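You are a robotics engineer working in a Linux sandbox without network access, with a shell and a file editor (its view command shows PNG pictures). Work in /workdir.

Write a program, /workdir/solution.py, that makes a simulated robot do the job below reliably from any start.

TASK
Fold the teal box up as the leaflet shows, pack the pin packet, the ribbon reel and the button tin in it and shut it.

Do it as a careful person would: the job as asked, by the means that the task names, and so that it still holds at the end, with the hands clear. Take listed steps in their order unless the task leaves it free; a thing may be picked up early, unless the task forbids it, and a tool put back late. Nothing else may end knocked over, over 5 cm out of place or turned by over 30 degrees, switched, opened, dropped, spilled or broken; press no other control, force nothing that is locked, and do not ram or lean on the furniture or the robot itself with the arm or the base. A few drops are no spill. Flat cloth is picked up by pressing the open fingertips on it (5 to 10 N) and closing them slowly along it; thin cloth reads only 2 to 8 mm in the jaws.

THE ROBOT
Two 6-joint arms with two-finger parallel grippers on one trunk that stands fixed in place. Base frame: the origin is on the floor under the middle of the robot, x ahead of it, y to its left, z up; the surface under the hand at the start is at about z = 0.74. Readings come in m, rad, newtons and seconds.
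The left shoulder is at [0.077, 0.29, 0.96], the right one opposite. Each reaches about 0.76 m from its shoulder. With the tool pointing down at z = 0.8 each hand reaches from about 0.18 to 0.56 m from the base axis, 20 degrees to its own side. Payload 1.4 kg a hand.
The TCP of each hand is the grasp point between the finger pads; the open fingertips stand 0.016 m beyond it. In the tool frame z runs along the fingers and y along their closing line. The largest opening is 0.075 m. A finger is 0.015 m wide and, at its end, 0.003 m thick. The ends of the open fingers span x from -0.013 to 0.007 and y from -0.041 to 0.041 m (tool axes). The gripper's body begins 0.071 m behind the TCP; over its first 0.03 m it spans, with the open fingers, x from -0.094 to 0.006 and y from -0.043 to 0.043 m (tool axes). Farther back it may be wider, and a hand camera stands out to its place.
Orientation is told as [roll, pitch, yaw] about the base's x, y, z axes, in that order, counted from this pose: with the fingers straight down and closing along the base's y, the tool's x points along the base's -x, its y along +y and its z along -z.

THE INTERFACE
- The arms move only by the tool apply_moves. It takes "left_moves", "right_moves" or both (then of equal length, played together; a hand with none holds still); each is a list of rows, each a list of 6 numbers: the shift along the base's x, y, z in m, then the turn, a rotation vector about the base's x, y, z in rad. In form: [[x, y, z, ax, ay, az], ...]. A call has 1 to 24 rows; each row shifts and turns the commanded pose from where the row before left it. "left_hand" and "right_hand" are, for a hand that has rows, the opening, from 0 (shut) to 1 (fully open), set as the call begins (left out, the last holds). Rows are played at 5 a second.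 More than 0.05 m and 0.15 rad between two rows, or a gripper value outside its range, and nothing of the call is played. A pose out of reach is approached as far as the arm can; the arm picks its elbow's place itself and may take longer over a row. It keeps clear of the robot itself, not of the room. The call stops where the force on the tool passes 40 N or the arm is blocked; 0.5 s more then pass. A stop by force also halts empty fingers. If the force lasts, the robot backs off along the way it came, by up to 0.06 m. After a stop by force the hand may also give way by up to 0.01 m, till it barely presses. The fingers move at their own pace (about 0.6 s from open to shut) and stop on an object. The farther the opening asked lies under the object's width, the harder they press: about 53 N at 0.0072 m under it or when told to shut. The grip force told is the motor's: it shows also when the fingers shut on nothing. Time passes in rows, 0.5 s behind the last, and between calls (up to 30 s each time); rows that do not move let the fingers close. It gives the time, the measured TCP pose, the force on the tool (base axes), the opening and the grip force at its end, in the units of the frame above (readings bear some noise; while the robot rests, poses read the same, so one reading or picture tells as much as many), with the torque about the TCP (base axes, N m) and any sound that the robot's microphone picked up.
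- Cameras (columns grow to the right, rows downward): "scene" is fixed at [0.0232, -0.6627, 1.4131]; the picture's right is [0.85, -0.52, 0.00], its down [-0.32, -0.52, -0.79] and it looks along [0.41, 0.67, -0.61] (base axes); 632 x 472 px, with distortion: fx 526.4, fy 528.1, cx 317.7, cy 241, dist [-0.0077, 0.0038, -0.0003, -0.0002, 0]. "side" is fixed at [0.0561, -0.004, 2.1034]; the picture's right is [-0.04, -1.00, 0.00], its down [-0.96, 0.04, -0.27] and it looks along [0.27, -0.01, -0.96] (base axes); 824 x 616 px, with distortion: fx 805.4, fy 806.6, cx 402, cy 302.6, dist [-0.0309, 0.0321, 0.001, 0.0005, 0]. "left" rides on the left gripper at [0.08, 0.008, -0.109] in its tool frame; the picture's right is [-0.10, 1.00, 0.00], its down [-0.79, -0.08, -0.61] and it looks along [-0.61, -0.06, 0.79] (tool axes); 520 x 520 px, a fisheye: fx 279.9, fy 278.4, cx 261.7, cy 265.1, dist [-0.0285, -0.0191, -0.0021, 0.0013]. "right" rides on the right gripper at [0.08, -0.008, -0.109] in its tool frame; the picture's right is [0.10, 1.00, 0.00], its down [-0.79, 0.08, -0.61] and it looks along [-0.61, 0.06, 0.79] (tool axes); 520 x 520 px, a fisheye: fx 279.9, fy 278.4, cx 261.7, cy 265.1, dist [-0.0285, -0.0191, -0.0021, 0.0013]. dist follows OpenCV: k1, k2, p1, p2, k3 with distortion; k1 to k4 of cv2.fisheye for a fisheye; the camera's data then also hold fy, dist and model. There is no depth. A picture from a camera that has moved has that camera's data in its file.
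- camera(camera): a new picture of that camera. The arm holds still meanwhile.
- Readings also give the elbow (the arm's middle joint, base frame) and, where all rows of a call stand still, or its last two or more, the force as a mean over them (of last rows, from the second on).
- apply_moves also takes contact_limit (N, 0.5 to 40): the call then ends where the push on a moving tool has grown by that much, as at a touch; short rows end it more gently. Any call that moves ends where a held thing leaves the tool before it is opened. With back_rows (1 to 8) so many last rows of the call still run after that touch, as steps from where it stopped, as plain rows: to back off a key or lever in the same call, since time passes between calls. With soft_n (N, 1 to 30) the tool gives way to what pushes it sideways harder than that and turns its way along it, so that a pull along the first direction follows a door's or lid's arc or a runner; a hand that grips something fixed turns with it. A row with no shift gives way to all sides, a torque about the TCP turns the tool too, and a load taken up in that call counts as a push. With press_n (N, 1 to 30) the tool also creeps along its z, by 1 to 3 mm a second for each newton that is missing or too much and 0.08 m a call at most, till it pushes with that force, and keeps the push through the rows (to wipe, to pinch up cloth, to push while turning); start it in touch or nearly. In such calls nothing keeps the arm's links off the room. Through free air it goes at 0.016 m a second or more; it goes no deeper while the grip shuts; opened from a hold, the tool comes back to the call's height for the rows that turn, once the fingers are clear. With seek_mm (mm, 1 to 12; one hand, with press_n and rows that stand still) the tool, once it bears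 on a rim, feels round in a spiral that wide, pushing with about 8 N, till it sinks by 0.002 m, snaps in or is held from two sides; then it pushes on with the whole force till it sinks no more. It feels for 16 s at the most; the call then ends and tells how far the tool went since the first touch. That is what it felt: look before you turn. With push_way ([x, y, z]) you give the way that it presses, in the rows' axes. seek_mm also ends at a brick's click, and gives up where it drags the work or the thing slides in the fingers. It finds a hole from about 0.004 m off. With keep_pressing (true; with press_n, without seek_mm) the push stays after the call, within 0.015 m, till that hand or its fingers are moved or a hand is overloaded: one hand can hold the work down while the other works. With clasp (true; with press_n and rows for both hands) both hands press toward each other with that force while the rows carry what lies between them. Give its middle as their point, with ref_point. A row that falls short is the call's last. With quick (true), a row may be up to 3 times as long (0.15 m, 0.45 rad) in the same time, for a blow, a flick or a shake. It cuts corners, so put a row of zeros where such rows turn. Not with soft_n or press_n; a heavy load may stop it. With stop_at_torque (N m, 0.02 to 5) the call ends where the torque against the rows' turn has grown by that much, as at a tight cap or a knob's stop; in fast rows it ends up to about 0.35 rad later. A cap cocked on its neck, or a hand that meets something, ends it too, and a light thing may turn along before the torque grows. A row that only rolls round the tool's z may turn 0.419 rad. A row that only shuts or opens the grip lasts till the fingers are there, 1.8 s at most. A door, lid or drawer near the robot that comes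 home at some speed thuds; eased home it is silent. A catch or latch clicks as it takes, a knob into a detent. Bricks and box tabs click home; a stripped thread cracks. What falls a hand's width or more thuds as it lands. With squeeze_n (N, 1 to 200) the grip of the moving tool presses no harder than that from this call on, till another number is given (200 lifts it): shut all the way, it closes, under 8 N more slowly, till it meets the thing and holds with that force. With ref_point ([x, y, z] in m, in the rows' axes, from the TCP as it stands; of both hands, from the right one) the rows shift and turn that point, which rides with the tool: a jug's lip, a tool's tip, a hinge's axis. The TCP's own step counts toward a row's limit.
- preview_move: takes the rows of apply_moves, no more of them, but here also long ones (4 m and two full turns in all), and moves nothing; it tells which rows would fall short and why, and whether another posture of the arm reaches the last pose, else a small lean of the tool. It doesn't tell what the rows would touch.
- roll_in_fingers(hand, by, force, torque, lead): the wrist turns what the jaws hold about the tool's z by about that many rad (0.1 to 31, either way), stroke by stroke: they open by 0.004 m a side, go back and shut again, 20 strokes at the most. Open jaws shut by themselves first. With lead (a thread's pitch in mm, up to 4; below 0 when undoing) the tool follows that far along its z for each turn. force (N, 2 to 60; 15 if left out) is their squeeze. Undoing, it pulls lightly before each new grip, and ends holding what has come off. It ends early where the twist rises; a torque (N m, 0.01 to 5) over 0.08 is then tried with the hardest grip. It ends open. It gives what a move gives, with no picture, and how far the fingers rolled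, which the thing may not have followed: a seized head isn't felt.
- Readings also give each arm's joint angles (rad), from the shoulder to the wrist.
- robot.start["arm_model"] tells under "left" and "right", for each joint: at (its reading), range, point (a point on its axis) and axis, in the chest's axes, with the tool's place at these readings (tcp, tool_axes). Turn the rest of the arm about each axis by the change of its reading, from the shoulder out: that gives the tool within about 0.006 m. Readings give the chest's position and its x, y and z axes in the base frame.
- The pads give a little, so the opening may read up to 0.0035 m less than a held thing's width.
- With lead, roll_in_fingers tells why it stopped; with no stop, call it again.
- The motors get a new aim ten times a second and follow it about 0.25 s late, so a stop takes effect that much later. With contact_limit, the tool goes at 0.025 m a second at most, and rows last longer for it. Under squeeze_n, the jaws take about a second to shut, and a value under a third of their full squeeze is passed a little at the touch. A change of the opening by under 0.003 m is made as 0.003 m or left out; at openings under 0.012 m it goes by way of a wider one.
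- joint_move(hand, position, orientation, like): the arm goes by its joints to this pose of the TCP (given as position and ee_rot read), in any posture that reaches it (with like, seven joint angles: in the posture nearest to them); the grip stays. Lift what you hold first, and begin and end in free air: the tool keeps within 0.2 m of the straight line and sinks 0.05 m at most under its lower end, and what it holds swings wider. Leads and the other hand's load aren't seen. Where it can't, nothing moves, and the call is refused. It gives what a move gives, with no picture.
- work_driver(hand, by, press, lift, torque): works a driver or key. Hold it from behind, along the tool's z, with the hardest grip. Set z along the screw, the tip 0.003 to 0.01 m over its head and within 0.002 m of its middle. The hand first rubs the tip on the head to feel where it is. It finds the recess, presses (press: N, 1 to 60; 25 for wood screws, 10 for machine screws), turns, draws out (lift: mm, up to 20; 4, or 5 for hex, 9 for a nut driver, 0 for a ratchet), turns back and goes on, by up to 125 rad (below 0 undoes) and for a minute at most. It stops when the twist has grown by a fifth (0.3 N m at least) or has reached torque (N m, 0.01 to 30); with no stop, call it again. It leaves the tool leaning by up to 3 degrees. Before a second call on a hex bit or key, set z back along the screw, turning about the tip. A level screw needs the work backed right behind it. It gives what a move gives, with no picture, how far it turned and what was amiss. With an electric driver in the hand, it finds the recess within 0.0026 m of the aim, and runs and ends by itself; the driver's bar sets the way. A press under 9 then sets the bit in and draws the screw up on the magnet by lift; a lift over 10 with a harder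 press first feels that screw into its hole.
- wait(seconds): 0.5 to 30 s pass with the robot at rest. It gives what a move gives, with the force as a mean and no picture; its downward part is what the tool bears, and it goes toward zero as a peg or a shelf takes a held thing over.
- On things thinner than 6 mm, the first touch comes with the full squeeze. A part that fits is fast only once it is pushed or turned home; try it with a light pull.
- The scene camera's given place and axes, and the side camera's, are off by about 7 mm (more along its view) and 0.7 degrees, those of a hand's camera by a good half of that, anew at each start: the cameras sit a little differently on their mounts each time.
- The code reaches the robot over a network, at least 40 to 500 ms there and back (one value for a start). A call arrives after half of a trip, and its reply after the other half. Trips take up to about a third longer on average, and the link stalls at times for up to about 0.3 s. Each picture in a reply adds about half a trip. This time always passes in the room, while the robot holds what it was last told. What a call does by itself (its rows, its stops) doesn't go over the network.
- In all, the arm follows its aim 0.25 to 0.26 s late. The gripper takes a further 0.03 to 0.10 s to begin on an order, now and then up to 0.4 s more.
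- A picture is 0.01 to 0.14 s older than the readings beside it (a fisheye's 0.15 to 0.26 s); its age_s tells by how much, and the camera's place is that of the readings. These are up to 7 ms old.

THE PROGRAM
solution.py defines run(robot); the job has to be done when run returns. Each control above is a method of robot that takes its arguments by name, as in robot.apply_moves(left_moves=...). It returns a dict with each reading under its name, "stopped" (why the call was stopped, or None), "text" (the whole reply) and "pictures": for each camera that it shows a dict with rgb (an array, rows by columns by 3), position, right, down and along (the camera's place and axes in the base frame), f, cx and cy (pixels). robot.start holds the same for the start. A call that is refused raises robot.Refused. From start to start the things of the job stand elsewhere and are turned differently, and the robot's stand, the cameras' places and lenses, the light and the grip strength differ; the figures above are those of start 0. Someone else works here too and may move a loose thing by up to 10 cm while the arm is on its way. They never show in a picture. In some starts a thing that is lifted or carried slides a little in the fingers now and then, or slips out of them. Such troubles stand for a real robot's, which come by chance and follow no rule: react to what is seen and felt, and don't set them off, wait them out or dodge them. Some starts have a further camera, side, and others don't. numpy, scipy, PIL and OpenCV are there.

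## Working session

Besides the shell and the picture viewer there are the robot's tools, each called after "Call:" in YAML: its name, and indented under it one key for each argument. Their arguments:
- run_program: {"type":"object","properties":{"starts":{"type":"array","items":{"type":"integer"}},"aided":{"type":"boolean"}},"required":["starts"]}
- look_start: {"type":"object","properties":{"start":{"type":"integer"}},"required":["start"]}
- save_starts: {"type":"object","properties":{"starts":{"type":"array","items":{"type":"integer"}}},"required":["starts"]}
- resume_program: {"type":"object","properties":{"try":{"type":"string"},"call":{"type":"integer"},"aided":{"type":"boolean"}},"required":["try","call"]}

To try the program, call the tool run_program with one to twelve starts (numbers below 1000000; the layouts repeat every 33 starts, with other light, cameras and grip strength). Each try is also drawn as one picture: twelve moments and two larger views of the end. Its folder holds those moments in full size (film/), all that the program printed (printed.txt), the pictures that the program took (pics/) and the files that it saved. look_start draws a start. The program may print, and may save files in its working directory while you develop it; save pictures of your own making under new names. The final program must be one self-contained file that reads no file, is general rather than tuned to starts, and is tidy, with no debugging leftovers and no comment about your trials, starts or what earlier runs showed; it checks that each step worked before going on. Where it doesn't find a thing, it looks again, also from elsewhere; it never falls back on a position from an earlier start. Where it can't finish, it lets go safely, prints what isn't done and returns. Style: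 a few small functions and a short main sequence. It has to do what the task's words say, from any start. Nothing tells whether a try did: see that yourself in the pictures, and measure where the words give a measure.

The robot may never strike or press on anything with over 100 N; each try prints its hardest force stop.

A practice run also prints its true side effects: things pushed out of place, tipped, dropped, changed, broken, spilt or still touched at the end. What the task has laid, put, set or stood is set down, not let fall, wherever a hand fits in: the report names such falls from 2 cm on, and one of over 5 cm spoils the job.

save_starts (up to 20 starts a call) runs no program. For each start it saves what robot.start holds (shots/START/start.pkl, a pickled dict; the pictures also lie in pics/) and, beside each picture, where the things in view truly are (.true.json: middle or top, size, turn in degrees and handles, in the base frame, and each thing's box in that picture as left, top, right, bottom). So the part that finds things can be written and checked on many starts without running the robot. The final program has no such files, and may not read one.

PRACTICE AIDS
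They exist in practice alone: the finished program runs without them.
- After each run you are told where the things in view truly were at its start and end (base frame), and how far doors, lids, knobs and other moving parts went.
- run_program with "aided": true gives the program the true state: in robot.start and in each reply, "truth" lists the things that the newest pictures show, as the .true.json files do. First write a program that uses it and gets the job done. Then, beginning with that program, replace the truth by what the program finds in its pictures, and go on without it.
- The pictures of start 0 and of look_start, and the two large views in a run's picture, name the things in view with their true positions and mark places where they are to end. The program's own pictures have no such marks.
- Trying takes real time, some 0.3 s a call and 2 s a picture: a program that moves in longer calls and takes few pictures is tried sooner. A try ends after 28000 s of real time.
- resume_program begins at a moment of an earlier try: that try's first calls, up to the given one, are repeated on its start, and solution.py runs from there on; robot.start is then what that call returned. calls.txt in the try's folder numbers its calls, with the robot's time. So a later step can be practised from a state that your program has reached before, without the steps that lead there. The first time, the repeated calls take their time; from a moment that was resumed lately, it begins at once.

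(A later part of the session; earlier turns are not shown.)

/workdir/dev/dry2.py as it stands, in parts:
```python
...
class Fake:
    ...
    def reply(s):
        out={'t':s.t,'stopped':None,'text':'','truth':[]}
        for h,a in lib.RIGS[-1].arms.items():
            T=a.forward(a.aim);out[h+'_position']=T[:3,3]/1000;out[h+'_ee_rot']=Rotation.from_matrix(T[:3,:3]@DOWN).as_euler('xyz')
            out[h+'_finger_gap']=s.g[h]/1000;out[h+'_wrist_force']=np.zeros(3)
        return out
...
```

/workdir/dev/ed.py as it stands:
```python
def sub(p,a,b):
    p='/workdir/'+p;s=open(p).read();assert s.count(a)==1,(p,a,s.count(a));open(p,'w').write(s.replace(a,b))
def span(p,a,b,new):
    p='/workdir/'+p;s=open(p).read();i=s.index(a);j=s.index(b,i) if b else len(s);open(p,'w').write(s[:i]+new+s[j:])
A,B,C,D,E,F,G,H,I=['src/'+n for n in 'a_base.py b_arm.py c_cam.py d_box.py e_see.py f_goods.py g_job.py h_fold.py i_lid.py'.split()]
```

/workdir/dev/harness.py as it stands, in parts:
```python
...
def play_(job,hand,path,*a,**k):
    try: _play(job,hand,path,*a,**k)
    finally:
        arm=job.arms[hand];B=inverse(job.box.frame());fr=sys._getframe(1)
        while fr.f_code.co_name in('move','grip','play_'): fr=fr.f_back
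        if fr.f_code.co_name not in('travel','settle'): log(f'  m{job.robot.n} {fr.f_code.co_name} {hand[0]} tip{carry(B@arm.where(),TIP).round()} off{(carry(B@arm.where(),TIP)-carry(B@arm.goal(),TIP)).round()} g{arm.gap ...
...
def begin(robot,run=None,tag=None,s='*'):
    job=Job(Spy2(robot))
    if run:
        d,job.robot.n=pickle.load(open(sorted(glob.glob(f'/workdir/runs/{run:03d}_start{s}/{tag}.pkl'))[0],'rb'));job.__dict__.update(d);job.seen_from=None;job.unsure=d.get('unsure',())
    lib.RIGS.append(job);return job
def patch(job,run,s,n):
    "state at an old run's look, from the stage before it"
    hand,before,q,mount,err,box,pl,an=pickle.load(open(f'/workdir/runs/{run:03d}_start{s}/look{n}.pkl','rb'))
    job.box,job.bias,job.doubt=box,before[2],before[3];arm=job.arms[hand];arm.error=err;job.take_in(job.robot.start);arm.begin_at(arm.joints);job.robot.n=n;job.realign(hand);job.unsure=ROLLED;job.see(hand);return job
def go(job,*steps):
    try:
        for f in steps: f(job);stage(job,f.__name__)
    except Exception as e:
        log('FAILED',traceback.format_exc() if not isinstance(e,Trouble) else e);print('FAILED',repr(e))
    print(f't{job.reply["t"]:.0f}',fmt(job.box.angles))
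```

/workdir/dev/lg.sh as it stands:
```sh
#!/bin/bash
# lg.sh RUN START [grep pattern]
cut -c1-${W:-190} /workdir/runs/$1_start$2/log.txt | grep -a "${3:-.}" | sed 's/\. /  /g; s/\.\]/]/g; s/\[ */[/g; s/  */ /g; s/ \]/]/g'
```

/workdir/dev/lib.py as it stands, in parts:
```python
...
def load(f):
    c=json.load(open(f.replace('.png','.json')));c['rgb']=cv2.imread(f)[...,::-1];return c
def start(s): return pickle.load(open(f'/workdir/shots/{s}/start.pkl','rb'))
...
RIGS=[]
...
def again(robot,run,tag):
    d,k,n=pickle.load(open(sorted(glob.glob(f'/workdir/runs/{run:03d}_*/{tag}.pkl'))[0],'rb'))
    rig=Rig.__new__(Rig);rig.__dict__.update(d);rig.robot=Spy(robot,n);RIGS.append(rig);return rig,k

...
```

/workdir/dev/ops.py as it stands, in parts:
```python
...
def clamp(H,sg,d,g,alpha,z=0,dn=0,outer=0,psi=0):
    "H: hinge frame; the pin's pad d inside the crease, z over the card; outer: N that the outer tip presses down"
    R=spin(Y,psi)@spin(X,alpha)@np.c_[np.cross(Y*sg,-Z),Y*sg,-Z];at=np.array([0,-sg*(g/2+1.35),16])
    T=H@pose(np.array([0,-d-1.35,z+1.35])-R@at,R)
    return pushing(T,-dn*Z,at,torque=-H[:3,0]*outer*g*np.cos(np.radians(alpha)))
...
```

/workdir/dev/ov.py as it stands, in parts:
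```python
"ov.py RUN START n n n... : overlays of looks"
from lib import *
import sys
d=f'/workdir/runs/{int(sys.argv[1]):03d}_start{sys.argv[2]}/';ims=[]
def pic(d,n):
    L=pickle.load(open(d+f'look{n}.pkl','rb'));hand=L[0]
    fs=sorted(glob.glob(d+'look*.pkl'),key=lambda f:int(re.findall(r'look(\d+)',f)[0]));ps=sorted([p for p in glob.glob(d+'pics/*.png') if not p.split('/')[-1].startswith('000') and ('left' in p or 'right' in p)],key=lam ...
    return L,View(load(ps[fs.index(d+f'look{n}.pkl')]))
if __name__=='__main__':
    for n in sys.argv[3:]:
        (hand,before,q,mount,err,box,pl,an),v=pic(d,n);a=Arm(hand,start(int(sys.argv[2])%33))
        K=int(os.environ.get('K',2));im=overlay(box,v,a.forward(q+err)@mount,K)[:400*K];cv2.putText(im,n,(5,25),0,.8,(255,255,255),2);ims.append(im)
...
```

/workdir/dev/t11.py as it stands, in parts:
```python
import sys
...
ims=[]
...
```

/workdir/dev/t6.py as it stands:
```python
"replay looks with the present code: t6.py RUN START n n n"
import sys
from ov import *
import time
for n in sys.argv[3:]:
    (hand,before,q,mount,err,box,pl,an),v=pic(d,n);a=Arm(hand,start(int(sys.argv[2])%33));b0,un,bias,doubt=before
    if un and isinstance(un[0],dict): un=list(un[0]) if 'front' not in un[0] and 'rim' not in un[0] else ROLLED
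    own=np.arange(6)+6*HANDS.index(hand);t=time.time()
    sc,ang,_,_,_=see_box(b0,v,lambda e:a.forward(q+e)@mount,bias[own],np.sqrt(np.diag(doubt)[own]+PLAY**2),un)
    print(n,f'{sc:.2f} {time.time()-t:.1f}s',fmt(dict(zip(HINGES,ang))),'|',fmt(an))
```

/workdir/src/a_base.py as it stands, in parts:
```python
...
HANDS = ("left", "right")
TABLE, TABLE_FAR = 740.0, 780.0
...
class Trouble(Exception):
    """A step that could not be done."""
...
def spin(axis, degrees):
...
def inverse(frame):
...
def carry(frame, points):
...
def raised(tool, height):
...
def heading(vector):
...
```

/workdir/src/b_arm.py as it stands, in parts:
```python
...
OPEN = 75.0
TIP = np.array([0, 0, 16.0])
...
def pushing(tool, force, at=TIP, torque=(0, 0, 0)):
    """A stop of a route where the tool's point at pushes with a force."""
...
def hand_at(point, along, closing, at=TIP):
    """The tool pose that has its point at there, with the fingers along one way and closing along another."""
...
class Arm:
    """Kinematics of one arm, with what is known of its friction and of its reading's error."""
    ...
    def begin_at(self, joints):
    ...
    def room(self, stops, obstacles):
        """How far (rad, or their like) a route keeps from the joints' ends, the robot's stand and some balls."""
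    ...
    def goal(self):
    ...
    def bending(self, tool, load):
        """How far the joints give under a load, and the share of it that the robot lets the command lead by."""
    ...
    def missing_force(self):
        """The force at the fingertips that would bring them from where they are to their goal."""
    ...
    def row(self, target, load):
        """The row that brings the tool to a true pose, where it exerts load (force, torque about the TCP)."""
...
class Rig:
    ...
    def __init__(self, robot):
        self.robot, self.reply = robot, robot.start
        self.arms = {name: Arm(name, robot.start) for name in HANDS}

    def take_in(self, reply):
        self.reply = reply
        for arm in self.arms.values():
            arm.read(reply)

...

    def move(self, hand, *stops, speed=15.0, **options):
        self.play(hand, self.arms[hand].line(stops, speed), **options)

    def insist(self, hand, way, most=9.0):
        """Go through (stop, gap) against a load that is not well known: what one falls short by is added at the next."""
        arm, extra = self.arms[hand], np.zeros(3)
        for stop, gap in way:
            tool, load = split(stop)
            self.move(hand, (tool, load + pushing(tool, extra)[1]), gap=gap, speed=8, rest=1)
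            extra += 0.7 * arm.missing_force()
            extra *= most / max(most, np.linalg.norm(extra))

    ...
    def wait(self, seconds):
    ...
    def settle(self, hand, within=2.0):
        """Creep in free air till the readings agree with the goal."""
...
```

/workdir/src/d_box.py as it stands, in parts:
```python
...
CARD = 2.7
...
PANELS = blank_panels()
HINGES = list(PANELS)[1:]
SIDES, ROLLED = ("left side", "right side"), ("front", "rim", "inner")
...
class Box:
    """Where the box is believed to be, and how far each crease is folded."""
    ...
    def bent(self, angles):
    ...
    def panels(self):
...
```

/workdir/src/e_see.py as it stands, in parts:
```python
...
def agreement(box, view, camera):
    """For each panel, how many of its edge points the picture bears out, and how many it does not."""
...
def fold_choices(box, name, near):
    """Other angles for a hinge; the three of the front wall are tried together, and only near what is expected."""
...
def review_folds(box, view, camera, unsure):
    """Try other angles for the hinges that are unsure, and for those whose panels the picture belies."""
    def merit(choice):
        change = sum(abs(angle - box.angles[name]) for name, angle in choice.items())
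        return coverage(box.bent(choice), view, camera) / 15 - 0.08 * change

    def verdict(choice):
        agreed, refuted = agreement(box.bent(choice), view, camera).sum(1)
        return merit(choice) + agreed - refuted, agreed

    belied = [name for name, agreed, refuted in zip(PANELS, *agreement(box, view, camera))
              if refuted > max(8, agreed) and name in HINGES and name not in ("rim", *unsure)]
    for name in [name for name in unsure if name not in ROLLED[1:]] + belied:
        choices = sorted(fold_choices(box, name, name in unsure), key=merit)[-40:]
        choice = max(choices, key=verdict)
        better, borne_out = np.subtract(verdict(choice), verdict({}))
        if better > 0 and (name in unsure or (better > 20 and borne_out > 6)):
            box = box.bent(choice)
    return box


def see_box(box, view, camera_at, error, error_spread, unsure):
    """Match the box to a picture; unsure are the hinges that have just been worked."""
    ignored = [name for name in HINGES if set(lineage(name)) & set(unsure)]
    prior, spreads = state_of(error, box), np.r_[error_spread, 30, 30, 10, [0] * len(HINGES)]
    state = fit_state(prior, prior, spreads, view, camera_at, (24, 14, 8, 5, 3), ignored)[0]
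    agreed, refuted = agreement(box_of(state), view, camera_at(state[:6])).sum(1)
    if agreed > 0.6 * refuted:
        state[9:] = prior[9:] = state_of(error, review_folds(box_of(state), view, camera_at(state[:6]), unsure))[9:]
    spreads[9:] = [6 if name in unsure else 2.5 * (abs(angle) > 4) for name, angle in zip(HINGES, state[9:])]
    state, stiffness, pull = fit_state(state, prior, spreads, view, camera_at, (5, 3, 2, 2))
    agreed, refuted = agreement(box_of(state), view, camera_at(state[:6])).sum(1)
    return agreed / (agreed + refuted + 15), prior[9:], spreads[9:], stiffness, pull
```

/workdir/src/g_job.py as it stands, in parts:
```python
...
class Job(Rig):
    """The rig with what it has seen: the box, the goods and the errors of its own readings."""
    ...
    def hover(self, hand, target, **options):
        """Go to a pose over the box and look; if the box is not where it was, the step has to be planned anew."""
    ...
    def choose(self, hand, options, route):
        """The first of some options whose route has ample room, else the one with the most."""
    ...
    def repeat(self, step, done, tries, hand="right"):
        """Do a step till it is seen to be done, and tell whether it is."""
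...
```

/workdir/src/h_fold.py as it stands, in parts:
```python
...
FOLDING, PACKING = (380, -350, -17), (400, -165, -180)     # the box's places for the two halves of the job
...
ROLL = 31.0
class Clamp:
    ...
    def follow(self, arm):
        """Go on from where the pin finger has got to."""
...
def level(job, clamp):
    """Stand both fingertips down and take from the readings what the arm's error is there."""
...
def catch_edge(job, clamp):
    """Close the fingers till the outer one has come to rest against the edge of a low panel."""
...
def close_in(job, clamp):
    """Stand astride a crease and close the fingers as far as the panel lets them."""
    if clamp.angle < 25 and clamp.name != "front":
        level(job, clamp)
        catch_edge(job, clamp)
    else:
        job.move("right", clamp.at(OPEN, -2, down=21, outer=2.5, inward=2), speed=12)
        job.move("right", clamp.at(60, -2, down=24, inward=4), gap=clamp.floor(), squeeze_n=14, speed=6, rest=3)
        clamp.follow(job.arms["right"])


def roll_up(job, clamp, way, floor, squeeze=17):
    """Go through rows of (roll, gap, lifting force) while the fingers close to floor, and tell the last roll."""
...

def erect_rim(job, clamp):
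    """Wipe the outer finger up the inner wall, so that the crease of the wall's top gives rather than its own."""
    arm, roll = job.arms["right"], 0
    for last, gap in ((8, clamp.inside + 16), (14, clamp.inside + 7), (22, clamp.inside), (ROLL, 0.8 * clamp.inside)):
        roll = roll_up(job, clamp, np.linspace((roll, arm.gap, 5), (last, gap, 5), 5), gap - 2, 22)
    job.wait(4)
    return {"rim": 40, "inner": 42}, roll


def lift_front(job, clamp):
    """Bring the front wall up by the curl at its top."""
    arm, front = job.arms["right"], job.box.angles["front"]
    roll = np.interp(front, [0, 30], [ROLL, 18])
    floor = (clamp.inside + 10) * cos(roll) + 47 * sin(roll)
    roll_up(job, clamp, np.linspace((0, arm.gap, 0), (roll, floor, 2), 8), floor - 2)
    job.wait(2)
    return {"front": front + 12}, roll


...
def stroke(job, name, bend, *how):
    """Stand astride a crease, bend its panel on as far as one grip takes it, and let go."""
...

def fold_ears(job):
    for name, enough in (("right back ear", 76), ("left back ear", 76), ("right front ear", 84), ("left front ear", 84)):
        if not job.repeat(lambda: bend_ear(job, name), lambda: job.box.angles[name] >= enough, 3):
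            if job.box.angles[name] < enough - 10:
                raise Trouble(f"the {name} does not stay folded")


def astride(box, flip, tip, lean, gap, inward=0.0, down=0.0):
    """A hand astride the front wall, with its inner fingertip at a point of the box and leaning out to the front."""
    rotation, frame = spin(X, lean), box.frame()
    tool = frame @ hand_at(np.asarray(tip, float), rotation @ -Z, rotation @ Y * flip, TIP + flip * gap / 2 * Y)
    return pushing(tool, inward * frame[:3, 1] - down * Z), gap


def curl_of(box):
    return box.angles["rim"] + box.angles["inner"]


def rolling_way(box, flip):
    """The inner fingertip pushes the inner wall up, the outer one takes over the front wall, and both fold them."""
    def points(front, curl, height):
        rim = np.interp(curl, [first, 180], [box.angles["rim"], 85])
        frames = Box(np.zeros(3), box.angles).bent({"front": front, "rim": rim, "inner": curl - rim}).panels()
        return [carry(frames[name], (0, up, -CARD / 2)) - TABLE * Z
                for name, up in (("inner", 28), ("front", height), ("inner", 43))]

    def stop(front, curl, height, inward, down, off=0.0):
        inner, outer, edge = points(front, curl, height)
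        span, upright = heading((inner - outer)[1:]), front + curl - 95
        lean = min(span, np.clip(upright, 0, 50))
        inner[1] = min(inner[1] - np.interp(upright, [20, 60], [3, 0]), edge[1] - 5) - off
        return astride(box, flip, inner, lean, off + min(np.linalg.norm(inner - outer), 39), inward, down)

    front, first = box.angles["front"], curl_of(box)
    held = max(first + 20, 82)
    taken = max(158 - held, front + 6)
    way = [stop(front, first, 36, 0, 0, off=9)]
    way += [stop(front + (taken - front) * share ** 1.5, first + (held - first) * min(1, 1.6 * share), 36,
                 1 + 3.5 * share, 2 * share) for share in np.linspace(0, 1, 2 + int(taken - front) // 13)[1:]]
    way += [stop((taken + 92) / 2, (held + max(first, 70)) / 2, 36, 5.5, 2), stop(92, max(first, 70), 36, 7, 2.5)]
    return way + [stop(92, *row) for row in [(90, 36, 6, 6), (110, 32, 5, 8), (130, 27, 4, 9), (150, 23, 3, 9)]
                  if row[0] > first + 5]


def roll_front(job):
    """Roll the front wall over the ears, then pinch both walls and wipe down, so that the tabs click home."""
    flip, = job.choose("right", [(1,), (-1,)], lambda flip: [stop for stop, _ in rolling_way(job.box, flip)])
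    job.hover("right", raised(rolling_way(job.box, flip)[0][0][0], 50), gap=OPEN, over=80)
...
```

```bash
cd /workdir/dev; python3 - <<'E'
from ed import *
span(H,"def astride",None,'''def astride(box, flip, tip, lean, gap, inward=0.0, down=0.0):
    """A hand astride the front wall, with its outer fingertip at (y, z) of the box and leaning out to the front."""
    rotation, frame, outer = spin(X, lean), box.frame(), TIP - flip * gap / 2 * Y
    tool = frame @ hand_at(np.r_[0.0, tip], rotation @ -Z, rotation @ Y * flip, outer)
    return pushing(tool, inward * frame[:3, 1] - down * Z), gap


def curl_of(box):
    return box.angles["rim"] + box.angles["inner"]


def rolling_way(box, flip):
    """The outer finger pushes the front wall upright; the inner one goes round the inner wall and folds it down."""
    def point(name, local, **angles):
        return carry(Box(np.zeros(3), box.angles).bent(angles).panels()[name], local)[1:] - (0, TABLE)

    def push(front, force, off=0.0):
        y, z = min(point("inner", (0, 0, -2), front=front), point("front", (0, 43, -CARD / 2), front=front), key=lambda p: p[0])
        return astride(box, flip, (y - off, np.clip(z - 11, 12, 36)), 0, OPEN, force, min(force, 2.5))

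    def fold(curl, height, inward, down):
        rim = np.interp(curl, [first, 180], [box.angles["rim"], 80])
        tip = np.array([-77.5, height])
        span = point("inner", (0, 28, -CARD / 2), front=90, rim=rim, inner=curl - rim) - tip
        return astride(box, flip, tip, heading(span), np.linalg.norm(span), inward, down)

    front, first = box.angles["front"], min(curl_of(box), 140)
    way = [push(front, 0, off=8)]
    way += [push(front + share * (90 - front), 2 + 5 * share) for share in (0.3, 0.6, 0.85, 1)]
    way += [astride(box, flip, (-77.5, 36), lean, gap, 7.5, 2.5) for lean, gap in ((45, OPEN), (48, 62), (46, 50))]
    return way + [fold(*row) for row in [(first, 36, 6.5, 3), (100, 36, 3.5, 6), (115, 32, 2.5, 7), (130, 27, 3, 8), (150, 23, 4, 7)]
                  if row[0] >= first]


def roll_front(job):
    """Roll the front wall over the ears, pinch both walls, and wipe the inner one down till its tabs click home."""
    def at(height, gap, inward=0.0, down=0.0, inner=-68.5):
        return astride(job.box, flip, (inner - gap, height), 0, gap, inward, down)[0]

    flip, = job.choose("right", [(1,), (-1,)], lambda flip: [stop for stop, _ in rolling_way(job.box, flip)])
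    job.hover("right", raised(rolling_way(job.box, flip)[0][0][0], 70), gap=OPEN, over=85)
    ((start, _), _), *way = rolling_way(job.box, flip)
    job.unsure, clicks = ROLLED, job.clicks
    job.move("right", raised(start, 65), raised(start, 30), squeeze_n=25, rest=1, free=True)
    job.settle("right")
    job.move("right", start, speed=10)
    job.box = job.box.bent({"front": 50, "rim": 38, "inner": 55})
    job.insist("right", way)
    job.move("right", at(19, 10, 3, 5), gap=0, squeeze_n=35, speed=4, rest=3)
    if job.clicks == clicks and job.arms["right"].gap < 13:
        job.move("right", at(19, 10, -12, 5), speed=12)
        job.move("right", at(19, 19, -13, 5), gap=19, rest=1)
        for down in (14, 22):
            if job.clicks == clicks:
                job.move("right", at(17, 19, -13, down), speed=8, rest=1)
    if job.clicks > clicks:
        job.box = job.box.bent({"front": 89, "rim": 81, "inner": 99})
    job.move("right", at(20, 30, inner=-58), gap=30, squeeze_n=200, speed=25)
    job.move("right", at(22, OPEN, inner=-28), gap=OPEN)
    job.move("right", at(95, OPEN, inner=-28), rest=1, free=True)


def fold_front(job):
    """Crease the inner wall, the wall's top and the front wall till a finger can push it, and roll it in."""
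    def step():
        if job.box.angles["front"] < 8 and curl_of(job.box) < 31:
            stroke(job, "rim", lift_edge, 170, 0)
        elif job.box.angles["front"] < 8 and curl_of(job.box) < 68:
            stroke(job, "rim", erect_rim)
        elif job.box.angles["front"] < 31:
            stroke(job, "front", lift_front)
        else:
            roll_front(job)

    if not job.repeat(step, lambda: job.box.angles["front"] > 80 and curl_of(job.box) > 160, 14):
        raise Trouble("the front wall's tabs do not catch")
''')
sub(B,"""        self.robot, self.reply = robot, robot.start
""","""        self.robot, self.reply, self.clicks = robot, robot.start, 0
""")
sub(B,"""        self.reply = reply
""","""        self.reply, self.clicks = reply, self.clicks + ("click" in reply["text"])
""")
span(E,"    belied = [name for","def see_box",'''    belied = [name for name, agreed, refuted in zip(PANELS, *agreement(box, view, camera))
              if refuted > max(8, agreed) and name in HINGES and name not in ("rim", *unsure)]
    worked = [name for name in unsure if name not in ROLLED[1:]]
    for name, expected in [(name, True) for name in worked] + [(name, False) for name in ["front"] * ("front" in unsure) + belied]:
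        choice = max(sorted(fold_choices(box, name, expected), key=merit)[-40:], key=verdict)
        better, borne_out = np.subtract(verdict(choice), verdict({}))
        if better > 0 and (expected or (better > 20 and borne_out > 6)):
            box = box.bent(choice)
    return box


''')
sub('dev/harness.py',"while fr.f_code.co_name in('move','grip','play_')","while fr.f_code.co_name in('move','grip','play_','roll_up')")
E
cat > t9.py <<'E'
from lib import *
job=Job.__new__(Job);job.arms={h:Arm(h,start(26)) for h in HANDS}
b=Box(FOLDING).bent({'front':35,'rim':43,'inner':36});B=inverse(b.frame())
for flip in (1,-1):
  print(flip,job.arms['right'].room([s for s,g in rolling_way(b,flip)],np.zeros((1,4))))
for (T,f),g in rolling_way(b,1): print(carry(B@T,TIP-g/2*Y)[1:],carry(B@T,TIP+g/2*Y)[1:],round(g),B[:3,:3]@f[:3],round(job.arms['right'].bending(T,f)[1],2))
E
python3 t9.py;python3 t6.py 074 20 293 305 332
```

```text
1 0.36805638565199816
-1 -1.0793680316643384
[-123.1   22.4] [-48.1  22.4] 75 [0. 0. 0.] 1.0
[-104.4   32.1] [-29.4  32.1] 75 [-0.   3.5 -2.5] 1.0
[-94.   29.7] [-19.   29.7] 75 [ 0.   5.  -2.5] 1.0
[-84.1  32.7] [-9.1 32.7] 75 [-0.   6.2 -2.5] 1.0
[-77.9  33.4] [-2.9 33.4] 75 [-0.   7.  -2.5] 1.0
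[-77.5  36. ] [-24.5  89. ] 75 [ 0.   7.5 -2.5] 1.0
[-77.5  36. ] [-36.   82.1] 62 [ 0.   7.5 -2.5] 1.0
[-77.5  36. ] [-42.8  72. ] 50 [ 0.   7.5 -2.5] 1.0
[-77.5  36. ] [-44.8  56. ] 38 [ 0.   6.5 -3. ] 1.0
[-77.5  36. ] [-43.6  45.2] 35 [-0.   3.5 -6. ] 1.0
[-77.5  32. ] [-45.1  37.6] 33 [ 0.   2.5 -7. ] 1.0
[-77.5  27. ] [-48.4  30.7] 29 [ 0.  3. -8.] 1.0
[-77.5  23. ] [-55.2  23.3] 22 [-0.  4. -7.] 1.0
293 0.15 0.2s F89 Rim82 In98 LS90 LF96 LB89 RS82 RF92 RB89 | Rim5 In60 LS89 LF92 RS84 RF74
305 0.85 2.3s F9 Rim6 In56 LS89 LF96 LB90 RS83 RF92 RB88 | Rim5 In60 LS88 LF92 RS84 RF74
332 0.21 0.2s F89 Rim82 In98 LS89 LF92 LB91 RS83 RF73 RB88 | Rim5 In66 LS88 LF92 RS84 RF74
```

```bash
cd /workdir/dev; python3 t11.py 074 20 293 | cut -c1-200
cat > ../solution.py <<'E'
import sys;sys.path.insert(0,'/workdir/dev')
from harness import *
def run(robot):
    go(patch(begin(robot,73,'fold_ears',20),73,20,262), fold_front)
E
sed -i 's/for step in range(14)/XX/' ../src/h_fold.py
```

```text
293 ['front', 'rim', 'inner'] prior F89 Rim82 In98 LS90 LF96 LB89 RS82 RF92 RB89 | true Rim5 In60 LS89 LF92 RS84 RF74 | old F79 Rim60 In70 LS89 LF96 LB90 RS83 RF92 RB88
true Rim5 In60 LS89 LF92 LB89 RS84 RF74 RB89 -640 [ 43 251]
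found F89 Rim74 In86 LS90 LF96 LB89 LW80 RS82 RF92 RB89 422 [ 59 182]
```

View /workdir/view/o.png

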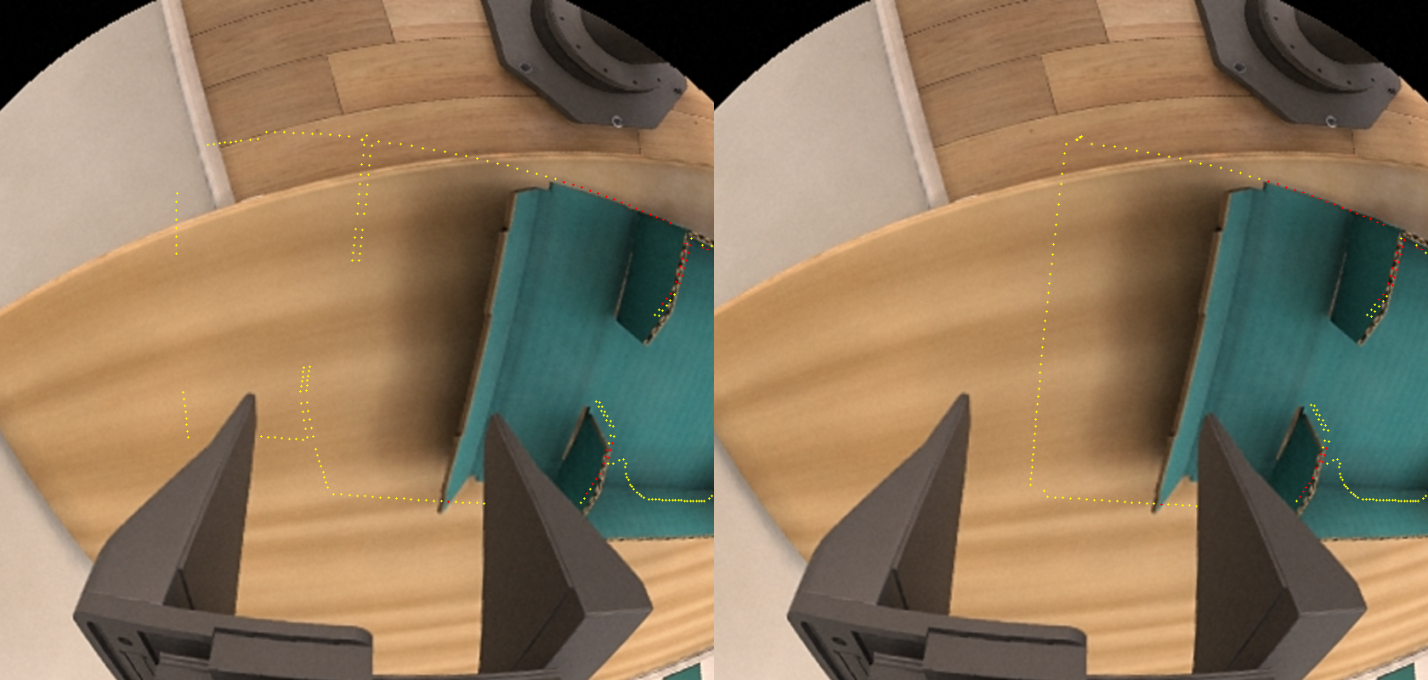

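```bash
cd /workdir; ls runs/074_start20/pics/*.png | xargs -n1 basename | tr '\n' ' '; ls runs/074_start20/look*; grep camera runs/074_start20/calls.txt | tail -7
```

```text
309_right.png 311_right.png 316_right.png 341_right.png 354_right.png 360_right.png 383_right.png runs/074_start20/look264.pkl
runs/074_start20/look269.pkl
runs/074_start20/look293.pkl
runs/074_start20/look305.pkl
runs/074_start20/look310.pkl
runs/074_start20/look332.pkl
262 601.0 s camera
264 602.8 s camera
269 610.9 s camera
293 653.4 s camera
305 678.8 s camera
310 689.1 s camera
332 733.6 s camera
```

Call:
resume_program:
  try: "073_start20"
  call: 262
  aided: true

```text
start 20: the program ran to its end; ended at 1055 s after 221 calls; force stops 0; side effects: notions lid is still touched; picture: runs/075_start20/film.png
truly, at the start (base frame, m): teal box middle [0.443, -0.15, 0.741], turned 177.0 degrees; pin packet middle [0.363, 0.13, 0.756], turned 111.0 degrees; teal box inside top [0.443, -0.152, 0.743], turned 177.0 degrees; ribbon reel middle [0.433, 0.158, 0.756], turned -72.0 degrees; button tin middle [0.508, 0.172, 0.756], turned 100.0 degrees; teal box right front ear middle [0.345, -0.045, 0.741], turned to -0.0 degrees (shut 90.0, open 0.0); teal box right side middle [0.34, -0.145, 0.741], turned to 0.0 degrees (shut 90.0, open 0.0); goods tray middle [0.435, 0.153, 0.745], turned 108.0 degrees; teal box front wall middle [0.448, -0.052, 0.741], turned to -0.0 degrees (shut 90.0, open 0.0); teal box inner wall middle [0.451, -0.003, 0.741], turned to 0.0 degrees (shut 90.0, open 0.0); teal box wall top middle [0.449, -0.027, 0.741], turned to -0.0 degrees (shut 90.0, open 0.0); teal box right back ear middle [0.335, -0.242, 0.741], turned to 0.0 degrees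 (shut 90.0, open 0.0); teal box back wall middle [0.437, -0.248, 0.741], turned to -0.0 degrees (shut 90.0, open 0.0); teal box right lid wing middle [0.339, -0.339, 0.741], turned to 0.0 degrees (shut 90.0, open 0.0); teal box left front ear middle [0.551, -0.056, 0.741], turned to -0.0 degrees (shut 90.0, open 0.0); teal box left side middle [0.546, -0.156, 0.741], turned to 0.0 degrees (shut 90.0, open 0.0)
truly, at the end (base frame, m): teal box middle [0.419, -0.235, 0.742], turned -16.0 degrees; pin packet middle [0.363, 0.132, 0.756], turned 112.0 degrees; teal box inside top [0.42, -0.234, 0.743], turned -16.0 degrees; ribbon reel middle [0.433, 0.161, 0.756], turned -72.0 degrees; button tin middle [0.508, 0.176, 0.756], turned 100.0 degrees; teal box lid middle [0.473, -0.052, 0.741], turned to 0.0 degrees (shut 90.0, open 0.0); teal box back wall middle [0.447, -0.141, 0.742], turned to -0.1 degrees (shut 90.0, open 0.0); teal box inner wall middle [0.391, -0.331, 0.79], turned to 76.0 degrees (shut 90.0, open 0.0); teal box wall top middle [0.387, -0.343, 0.771], turned to 15.9 degrees (shut 90.0, open 0.0); teal box right back ear middle [0.497, -0.18, 0.765], turned to 86.1 degrees (shut 90.0, open 0.0); teal box right lid wing middle [0.564, -0.076, 0.742], turned to 0.1 degrees (shut 90.0, open 0.0); teal box front wall middle [0.393, -0.325, 0.755], turned to 38.9 degrees (shut 90.0, open 0.0); teal box right front ear middle [0.453, -0.321, 0.765], turned to 91.2 degrees (shut 90.0, open 0.0); teal box left back ear middle [0.385, -0.149, 0.763], turned to 90.8 degrees (shut 90.0, open 0.0); teal box left front ear middle [0.346, -0.288, 0.763], turned to 93.7 degrees (shut 90.0, open 0.0); teal box left lid wing middle [0.385, -0.023, 0.742], turned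 to 0.1 degrees (shut 90.0, open 0.0)
truly, parts that move: teal box right front ear turns from 90 (shut) to 0 (open) degrees: -0 at the start, -0 to 122.1 on the way, 91.2 at the end; teal box right side turns from 90 (shut) to 0 (open) degrees: 0 at the start, 0 to 90.3 on the way, 84.6 at the end; teal box front wall turns from 90 (shut) to 0 (open) degrees: -0 at the start, -0 to 90.7 on the way, 38.9 at the end; teal box inner wall turns from 90 (shut) to 0 (open) degrees: 0 at the start, 0 to 130.8 on the way, 76 at the end; teal box wall top turns from 90 (shut) to 0 (open) degrees: -0 at the start, -0 to 34.1 on the way, 15.9 at the end; teal box right back ear turns from 90 (shut) to 0 (open) degrees: 0 at the start, 0 to 86.5 on the way, 86.1 at the end; teal box back wall turns from 90 (shut) to 0 (open) degrees: -0 at the start, -0.6 to 2.5 on the way, -0.1 at the end; teal box right lid wing turns from 90 (shut) to 0 (open) degrees: 0 at the start, 0 to 0.1 on the way, 0.1 at the end
FAILED Trouble("the front wall's tabs do not catch")
t1055 F35 Rim44 In54 LS90 LF95 LB92 RS84 RF92 RB88
```

```bash
cd /workdir; cat > dev/lf.sh <<'E'
#!/bin/bash
# lf.sh RUN START FROM TO: compact log of the front's steps
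W=200 /workdir/dev/lg.sh $1 $2 | awk -v a=$3 -v b=$4 '{n=$1; gsub(/[^0-9]/,"",n); if (n=="") n=m; m=n; if (n+0>=a && n+0<=b) print}' | grep -av "${5:-zzz}" | sed 's/LS[0-9]* //; s/RS[0-9]* //; s/LB[0-9]* *//; s/RB[0-9]* *//; s/LF\(8[89]\|9[0-5]\) //; s/RF\(8[89]\|9[0-5]\) *//; s/\(f\[[^]]*\]\) \[[0-9]* \(-[0-9]*\) -[0-9]*\]/\1 \2/; s/ r tip/ /; s/ off/ /' | cut -c1-130
E
chmod +x dev/lf.sh; dev/lf.sh 075 20 0 375 ' stroke '; sed -i 's/    return L,View(load(ps\[fs.index/    ps=ps[len(ps)-len(fs):] if "resumed" in os.environ or int(re.findall(r"look(\\d+)",fs[0])[0])>60 else ps\n&/' dev/ov.py
```

```text
L264 t602 r s0.88 [378 -354 -17] d[3 6.8 0.2] F-3 Rim26 In33 | In33/51 Rim26/6
 m267 close_in [-16 -123 1] [-0 -0 2] g74 f[0 2 18] -361 Rim6 In51 
 m268 close_in [-16 -121 -0] [-0 -6 -0] g64 f[1 -3 22] -361 Rim6 In51 
 m269 erect_rim [-17 -113 2] [-1 1 -2] g48 f[1 -4 24] -361 Rim10 In68 
 m270 erect_rim [-17 -108 4] [-1 2 -3] g39 f[1 -5 23] -361 Rim13 In82 
 m271 erect_rim [-17 -104 5] [-1 2 -3] g32 f[-1 -5 29] -361 Rim19 In98 
 m272 erect_rim [-16 -99 5] [-0 3 -4] g24 f[-1 -4 27] -361 Rim17 In126 
L276 t630 r s0.88 [378 -355 -17] d[3 6.4 0.2] F-2 Rim36 In44 | In44/72 Rim36/7
 m279 close_in [-18 -103 -0] [-2 1 -2] g75 f[2 -2 17] -361 Rim7 In72 
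 m280 close_in [-18 -95 -1] [-2 1 -2] g60 f[1 -4 22] -361 Rim9 In82 
 m281 lift_front [-18 -86 14] [-2 -3 0] g55 f[-1 -7 30] -361 F40 Rim15 In87 
L285 t651 r s0.87 [377 -355 -17] d[3.4 6.5 0.1] F12 Rim36 In46 | In46/72 Rim36/7 F12/16
 m288 close_in [-20 -95 -1] [-4 0 -2] g75 f[0 -2 13] -361 F16 Rim7 In72 
 m289 close_in [-20 -89 -1] [-4 -2 -3] g66 f[1 -4 22] -361 F16 Rim8 In72 
 m290 lift_front [-20 -80 12] [-4 -3 -1] g57 f[-1 -6 28] -361 F56 Rim10 In75 
L294 t673 r s0.89 [377 -354 -17] d[3.3 6.5 0.2] F20 Rim38 In47 LF87 | In47/72 Rim38/7 F20/25
 m297 close_in [-19 -91 -0] [-3 1 -2] g74 f[0 -2 16] -361 F25 Rim7 In72 LF85 
 m298 close_in [-19 -86 -1] [-3 -1 -2] g64 f[1 -5 20] -361 F26 Rim7 In72 LF85 
 m299 lift_front [-19 -75 9] [-3 1 -3] g48 f[-3 -5 28] -361 F74 Rim7 In72 LF87 
L303 t696 r s0.91 [378 -354 -17] d[3.6 6.7 0.2] F37 Rim38 In47 | In47/72 Rim38/7 F37/42
L306 t704 r s0.88 [378 -353 -17] d[3.7 8 0.4] F37 Rim38 In47 | In47/72 Rim38/7 F37/42
 m307 roll_front [-0 -85 52] [-0 -0 -2] g75 f[1 -0 1] -361 F42 Rim7 In72 
 m308 roll_front [-1 -85 24] [-1 -0 0] g75 f[1 -1 0] -361 F42 Rim7 In72 
 m309 insist [-4 -62 31] [-4 4 -2] g75 f[1 -4 1] -361 F61 Rim7 In72 
 m310 insist [-1 -48 29] [-1 7 -1] g75 f[0 -3 1] -361 F77 Rim7 In72 
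 m311 insist [-2 -39 31] [-2 7 -2] g75 f[0 -3 -1] -361 F89 Rim7 In72 
 m312 insist [-1 -38 32] [-1 3 -1] g75 f[-0 -4 -1] -361 F91 Rim7 In72 
 m313 insist [-2 -50 65] [-2 1 2] g75 f[-2 -1 -0] -361 F87 Rim7 In72 
 m314 insist [-1 -55 61] [-1 2 2] g63 f[-2 -2 1] -361 F89 Rim7 In72 
 m315 insist [-1 -59 53] [-1 2 -1] g50 f[1 -6 -0] -361 F91 Rim7 In72 
 m316 insist [-1 -59 44] [-1 2 -1] g37 f[0 -4 0] -361 F91 Rim10 In88 
 m317 insist [1 -66 36] [1 -5 -5] g35 f[1 -1 1] -361 F86 Rim12 In105 
 m318 insist [1 -67 34] [1 -6 -1] g32 f[1 -0 2] -361 F85 Rim13 In110 
 m319 insist [1 -66 30] [1 -3 1] g27 f[-1 -0 4] -361 F87 Rim14 In118 
 m320 insist [2 -66 25] [2 -0 2] g21 f[0 -1 9] -361 F91 Rim19 In129 
 m321 roll_front [1 -70 24] [1 4 5] g14 f[1 -1 13] -361 F91 Rim34 In127 
 m322 roll_front [-1 -69 21] [-1 4 1] g30 f[0 0 1] -361 F89 Rim28 In120 
 m323 roll_front [-3 -69 21] [-3 -3 -1] g75 f[1 1 -1] -361 F53 Rim15 In75 
 m324 roll_front [-1 -67 94] [-1 -2 -1] g75 f[0 -0 -2] -361 F52 Rim15 In75 
L325 t738 r s0.92 [378 -353 -17] d[3.2 8.5 0.5] F49 Rim44 In53 | In53/75 Rim44/15
 m326 roll_front [-1 -80 52] [-1 -4 0] g75 f[1 0 0] -361 F52 Rim15 In75 
 m329 roll_front [-1 -76 22] [-1 0 0] g75 f[-0 0 0] -361 F52 Rim15 In75 
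 m330 insist [-3 -53 23] [-3 8 -4] g75 f[2 -2 0] -361 F70 Rim15 In75 
 m331 insist [-3 -44 29] [-3 9 -2] g75 f[-0 -1 -1] -361 F82 Rim15 In75 
 m332 insist [-2 -38 33] [-2 7 -0] g75 f[-0 -3 -0] -361 F87 Rim15 In75 
 m333 insist [-2 -38 34] [-2 3 1] g75 f[-2 -3 -1] -361 F89 Rim15 In75 
 m334 insist [-2 -52 64] [-2 -1 1] g75 f[-3 -1 -0] -361 F80 Rim15 In75 
 m335 insist [-2 -56 60] [-2 1 1] g63 f[-3 -2 0] -361 F84 Rim15 In75 
 m336 insist [-2 -57 54] [-2 3 0] g50 f[-0 -4 0] -361 F90 Rim15 In75 
 m337 insist [-0 -59 40] [-0 2 -2] g34 f[1 -2 -0] -361 F91 Rim20 In96 
 m338 insist [1 -67 36] [1 -6 -5] g34 f[1 -1 1] -361 F81 Rim21 In98 
 m339 insist [1 -68 34] [1 -6 -1] g34 f[1 -0 2] -361 F82 Rim21 In103 
[340] stopped in row 2 (right hand): the held thing left the tool; the commanded pose is now the measured one
 m340 insist [1 -66 29] [0 0 0] g29 f[-0 1 1] -361 F85 Rim24 In110 
 TROUBLE a move was cut short: stopped in row 2 (right hand): the held thing left the tool; the commanded pose is now the measured
 m341 let_go [1 -66 29] [-0 -0 0] g74 f[-1 -0 -0] -361 F54 Rim16 In75 
 m342 let_go [3 -70 52] [2 -0 -2] g74 f[0 -1 -1] -361 F53 Rim16 In75 
 m343 let_go [6 -70 100] [6 -1 1] g74 f[-0 1 0] -361 F52 Rim16 In75 
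L344 t773 r s0.92 [379 -354 -17] d[3.8 7.1 0.4] F50 Rim45 In50 | In50/75 Rim45/16 RF92/88
 m345 roll_front [-2 -76 51] [-2 0 -1] g74 f[1 -1 1] -361 F52 Rim16 In75 
 m347 roll_front [-2 -76 22] [-2 -0 -1] g74 f[0 0 0] -361 F52 Rim16 In75 
 m348 insist [-4 -49 22] [-4 12 -6] g74 f[2 -1 -1] -349 F57 Rim16 In75 
 m349 insist [-3 -40 29] [-3 12 -2] g74 f[-0 -1 -2] -344 F60 Rim16 In75 
 m350 insist [1 -34 32] [1 11 -1] g74 f[-1 -0 -1] -341 F62 Rim16 In75 
 m351 insist [1 -32 34] [1 9 0] g74 f[1 -1 -1] -338 F63 Rim16 In75 
 m352 insist [1 -48 67] [1 3 5] g74 f[-2 1 -1] -337 F55 Rim16 In75 
 m353 insist [-1 -54 61] [-1 2 2] g62 f[-2 1 1] -336 F53 Rim16 In75 
 m354 insist [-2 -56 54] [-2 4 -0] g49 f[2 -1 -1] -335 F52 Rim16 In75 
 m355 insist [-0 -65 41] [-0 -4 -1] g41 f[2 -1 0] -345 F52 Rim16 In103 
 m356 insist [-0 -69 39] [-0 -8 -2] g41 f[2 1 2] -349 F52 Rim18 In105 RF97
 m357 insist [0 -67 39] [0 -6 4] g41 f[1 0 6] -349 F56 Rim18 In106 LF108 RF114
 m358 insist [-0 -67 37] [-0 -4 8] g41 f[0 -2 17] -349 F56 Rim18 In106 LF110 RF114
 m359 insist [-0 -66 35] [-0 0 11] g42 f[-1 -1 19] -349 F57 Rim18 In106 LF113 RF115
 m360 roll_front [-0 -66 35] [-0 8 16] g41 f[1 -1 21] -349 F57 Rim18 In106 LF112 RF115
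 m361 roll_front [-0 -67 36] [-0 6 16] g41 f[3 1 8] -349 F57 Rim18 In106 LF112 RF114
 m362 roll_front [-2 -65 31] [-2 0 9] g75 f[0 1 0] -349 F52 Rim16 In75 
 m363 roll_front [-1 -65 93] [-1 0 -2] g75 f[0 -1 -1] -349 F52 Rim16 In75 
L364 t813 r s0.92 [387 -341 -16] d[2.9 8.3 0.8] F49 Rim44 In53 | In53/75 Rim44/16 LF90/94
 m365 roll_front [-1 -77 50] [-1 -0 -2] g75 f[1 0 0] -349 F52 Rim16 In75 
 m366 roll_front [-2 -77 21] [-2 -0 -1] g75 f[-1 -0 2] -349 F52 Rim16 In75 
 m367 insist [-2 -53 23] [-2 8 -5] g75 f[0 -1 -1] -342 F60 Rim16 In75 
 m368 insist [-3 -41 28] [-3 11 -4] g75 f[-0 -1 -1] -333 F62 Rim16 In75 
 m369 insist [-1 -35 33] [-1 10 -0] g75 f[-1 -0 -2] -330 F64 Rim16 In75 
 m370 insist [0 -31 34] [0 9 0] g75 f[-0 -1 -2] -325 F64 Rim16 In75 
 m371 insist [-0 -45 68] [-0 6 6] g75 f[-2 0 -0] -323 F55 Rim16 In75 
 m372 insist [0 -53 62] [0 3 3] g62 f[-1 1 -0] -321 F54 Rim16 In75 
 m373 insist [-1 -55 55] [-1 5 1] g52 f[2 -2 -0] -320 F52 Rim16 In75 
 m374 insist [-2 -64 42] [-2 -3 1] g35 f[2 -0 1] -319 F45 Rim19 In101 
 m375 insist [-2 -77 38] [-2 -16 -3] g35 f[1 0 2] -319 F29 Rim20 In106 RF80
```

```bash
cd /workdir/dev; python3 - <<'E'
from ed import *
span(H,"def erect_rim","def lift_front",'''def erect_rim(job, clamp):
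    """Press the outer finger flat on the inner wall and lift it by its root, so that the crease below it gives."""
    arm, shut = job.arms["right"], clamp.inside + 8
    roll_up(job, clamp, np.linspace((0, arm.gap, 0), (0, shut, 2), 5), shut - 5)
    clamp.follow(arm)
    roll_up(job, clamp, np.linspace((2, arm.gap, 6), (7, arm.gap, 14), 4), shut - 12, 30)
    roll_up(job, clamp, np.linspace((7, arm.gap, 14), (14, shut - 6, 14), 5), shut - 12, 30)
    roll_up(job, clamp, np.linspace((14, arm.gap, 12), (ROLL, shut - 12, 0), 7), shut - 16, 20)
    job.wait(4)
    return {"rim": 42, "inner": 38}, ROLL


''')
sub(H,"""    if clamp.angle < 25 and clamp.name != "front":
        level(job, clamp)
        catch_edge(job, clamp)
    else:
""","""    low = clamp.angle < 25 and clamp.name != "front"
    if low or clamp.name == "rim":
        level(job, clamp)
    if low:
        catch_edge(job, clamp)
    else:
""")
sub(H,"2 + 5 * share) for","1.5 + 1.5 * share) for")
sub(H,"(-77.5, 36), lean, gap, 7.5, 2.5)","(-75.5, 36), lean, gap, 4, 2.5)")
sub(H,"tip = np.array([-77.5, height])","tip = np.array([-75.5, height])")
sub(H,"front=90, rim=rim","front=92, rim=rim")
sub(H,"share * (90 - front)","share * (92 - front)")
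sub(H,"[(first, 36, 6.5, 3), (100, 36, 3.5, 6), (115, 32, 2.5, 7), (130, 27, 3, 8), (150, 23, 4, 7)]","[(first, 36, 2.5, 2.5), (100, 36, 1.5, 4), (115, 32, 1.5, 5.5), (130, 27, 2, 6), (150, 23, 2.5, 6)]")
sub(H,"gap=0, squeeze_n=35, speed=4","gap=0, squeeze_n=50, speed=4")
sub(H,"job.arms[\"right\"].gap < 13:","job.arms[\"right\"].gap < 15:")
sub(B,"extra += 0.7 * arm.missing_force()","extra += 0.5 * arm.missing_force()")
sub(B,"""                arm.begin_at(arm.joints)
                arm.adrift = True
                raise""","""                self.take_stop(hand)
                raise""")
sub(B,"""    def move(self, hand, *stops""",'''    def take_stop(self, hand):
        """A stop ends the push of both hands; one that was holding the box down does so again."""
        arm, other = self.arms[hand], self.arms[HANDS[hand == "left"]]
        arm.begin_at(arm.joints)
        arm.adrift, load = True, other.load
        if self.reply["stopped"]:
            other.begin_at(other.joints)
            if load.any():
                self.move(other.name, (other.goal(), load), rest=1)

    def move(self, hand, *stops''')
sub('dev/harness.py',"    lib.RIGS.append(job);return job","    job.clicks=0;lib.RIGS.append(job);return job")
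E
cat > ../solution.py <<'E'
import sys;sys.path.insert(0,'/workdir/dev')
from harness import *
def few(job):
    for k in range(7):
        if job.box.angles["front"] < 8 and curl_of(job.box) < 68: f=lambda: stroke(job, "rim", erect_rim)
        elif job.box.angles["front"] < 31: f=lambda: stroke(job, "front", lift_front)
        elif job.box.angles["front"] < 80: f=lambda: roll_front(job)
        else: break
        job.repeat(f,lambda:False,1)
def run(robot):
    go(patch(begin(robot,73,'fold_ears',20),73,20,246), few)
E
```

```text
(no output)
```

Call:
resume_program:
  try: "073_start20"
  call: 246
  aided: true

```text
start 20: the program ran to its end; ended at 785 s after 110 calls; force stops 0; side effects: notions flap is still touched; picture: runs/076_start20/film.png
truly, at the start (base frame, m): teal box middle [0.443, -0.15, 0.741], turned 177.0 degrees; pin packet middle [0.363, 0.13, 0.756], turned 111.0 degrees; teal box inside top [0.443, -0.152, 0.743], turned 177.0 degrees; ribbon reel middle [0.433, 0.158, 0.756], turned -72.0 degrees; button tin middle [0.508, 0.172, 0.756], turned 100.0 degrees; teal box right front ear middle [0.345, -0.045, 0.741], turned to -0.0 degrees (shut 90.0, open 0.0); teal box right side middle [0.34, -0.145, 0.741], turned to 0.0 degrees (shut 90.0, open 0.0); goods tray middle [0.435, 0.153, 0.745], turned 108.0 degrees; teal box front wall middle [0.448, -0.052, 0.741], turned to -0.0 degrees (shut 90.0, open 0.0); teal box inner wall middle [0.451, -0.003, 0.741], turned to 0.0 degrees (shut 90.0, open 0.0); teal box wall top middle [0.449, -0.027, 0.741], turned to -0.0 degrees (shut 90.0, open 0.0); teal box right back ear middle [0.335, -0.242, 0.741], turned to 0.0 degrees (shut 90.0, open 0.0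); teal box back wall middle [0.437, -0.248, 0.741], turned to -0.0 degrees (shut 90.0, open 0.0); teal box right lid wing middle [0.339, -0.339, 0.741], turned to 0.0 degrees (shut 90.0, open 0.0); teal box left front ear middle [0.551, -0.056, 0.741], turned to -0.0 degrees (shut 90.0, open 0.0); teal box left side middle [0.546, -0.156, 0.741], turned to 0.0 degrees (shut 90.0, open 0.0)
truly, at the end (base frame, m): teal box middle [0.376, -0.361, 0.742], turned -17.0 degrees; pin packet middle [0.363, 0.13, 0.756], turned 111.0 degrees; teal box inside top [0.377, -0.359, 0.743], turned -17.0 degrees; ribbon reel middle [0.433, 0.158, 0.756], turned -72.0 degrees; button tin middle [0.508, 0.172, 0.756], turned 100.0 degrees; teal box lid flap middle [0.459, -0.093, 0.741], turned to -0.1 degrees (shut 90.0, open 0.0); teal box inner wall middle [0.351, -0.442, 0.796], turned to 35.8 degrees (shut 90.0, open 0.0); teal box wall top middle [0.346, -0.458, 0.779], turned to 50.3 degrees (shut 90.0, open 0.0); teal box front wall middle [0.35, -0.447, 0.759], turned to 52.4 degrees (shut 90.0, open 0.0); teal box lid middle [0.433, -0.178, 0.741], turned to 0.0 degrees (shut 90.0, open 0.0); teal box right front ear middle [0.408, -0.448, 0.765], turned to 88.8 degrees (shut 90.0, open 0.0); teal box left front ear middle [0.302, -0.415, 0.764], turned to 89.3 degrees (shut 90.0, open 0.0); teal box right lid wing middle [0.522, -0.203, 0.742], turned to 0.1 degrees (shut 90.0, open 0.0); teal box right side middle [0.456, -0.385, 0.763], turned to 84.5 degrees (shut 90.0, open 0.0); teal box left side middle [0.298, -0.337, 0.763], turned to 88.8 degrees (shut 90.0, open 0.0); teal box left lid wing middle [0.344, -0.148, 0.742], turned to 0.0 degrees (shut 90.0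, open 0.0)
truly, parts that move: teal box right front ear turns from 90 (shut) to 0 (open) degrees: -0 at the start, -11.5 to 152.6 on the way, 88.8 at the end; teal box right side turns from 90 (shut) to 0 (open) degrees: 0 at the start, 0 to 141.5 on the way, 84.5 at the end; teal box front wall turns from 90 (shut) to 0 (open) degrees: -0 at the start, -0.1 to 90.7 on the way, 52.4 at the end; teal box inner wall turns from 90 (shut) to 0 (open) degrees: 0 at the start, 0 to 67.3 on the way, 35.8 at the end; teal box wall top turns from 90 (shut) to 0 (open) degrees: -0 at the start, -0 to 87.2 on the way, 50.3 at the end; teal box right back ear turns from 90 (shut) to 0 (open) degrees: 0 at the start, -11.6 to 148 on the way, 87 at the end; teal box back wall turns from 90 (shut) to 0 (open) degrees: -0 at the start, -0.7 to 0.3 on the way, -0.2 at the end; teal box right lid wing turns from 90 (shut) to 0 (open) degrees: 0 at the start, 0 to 0.1 on the way, 0.1 at the end
t785 F55 Rim40 In46 LS90 LF93 LB91 RS83 RF90 RB88
```

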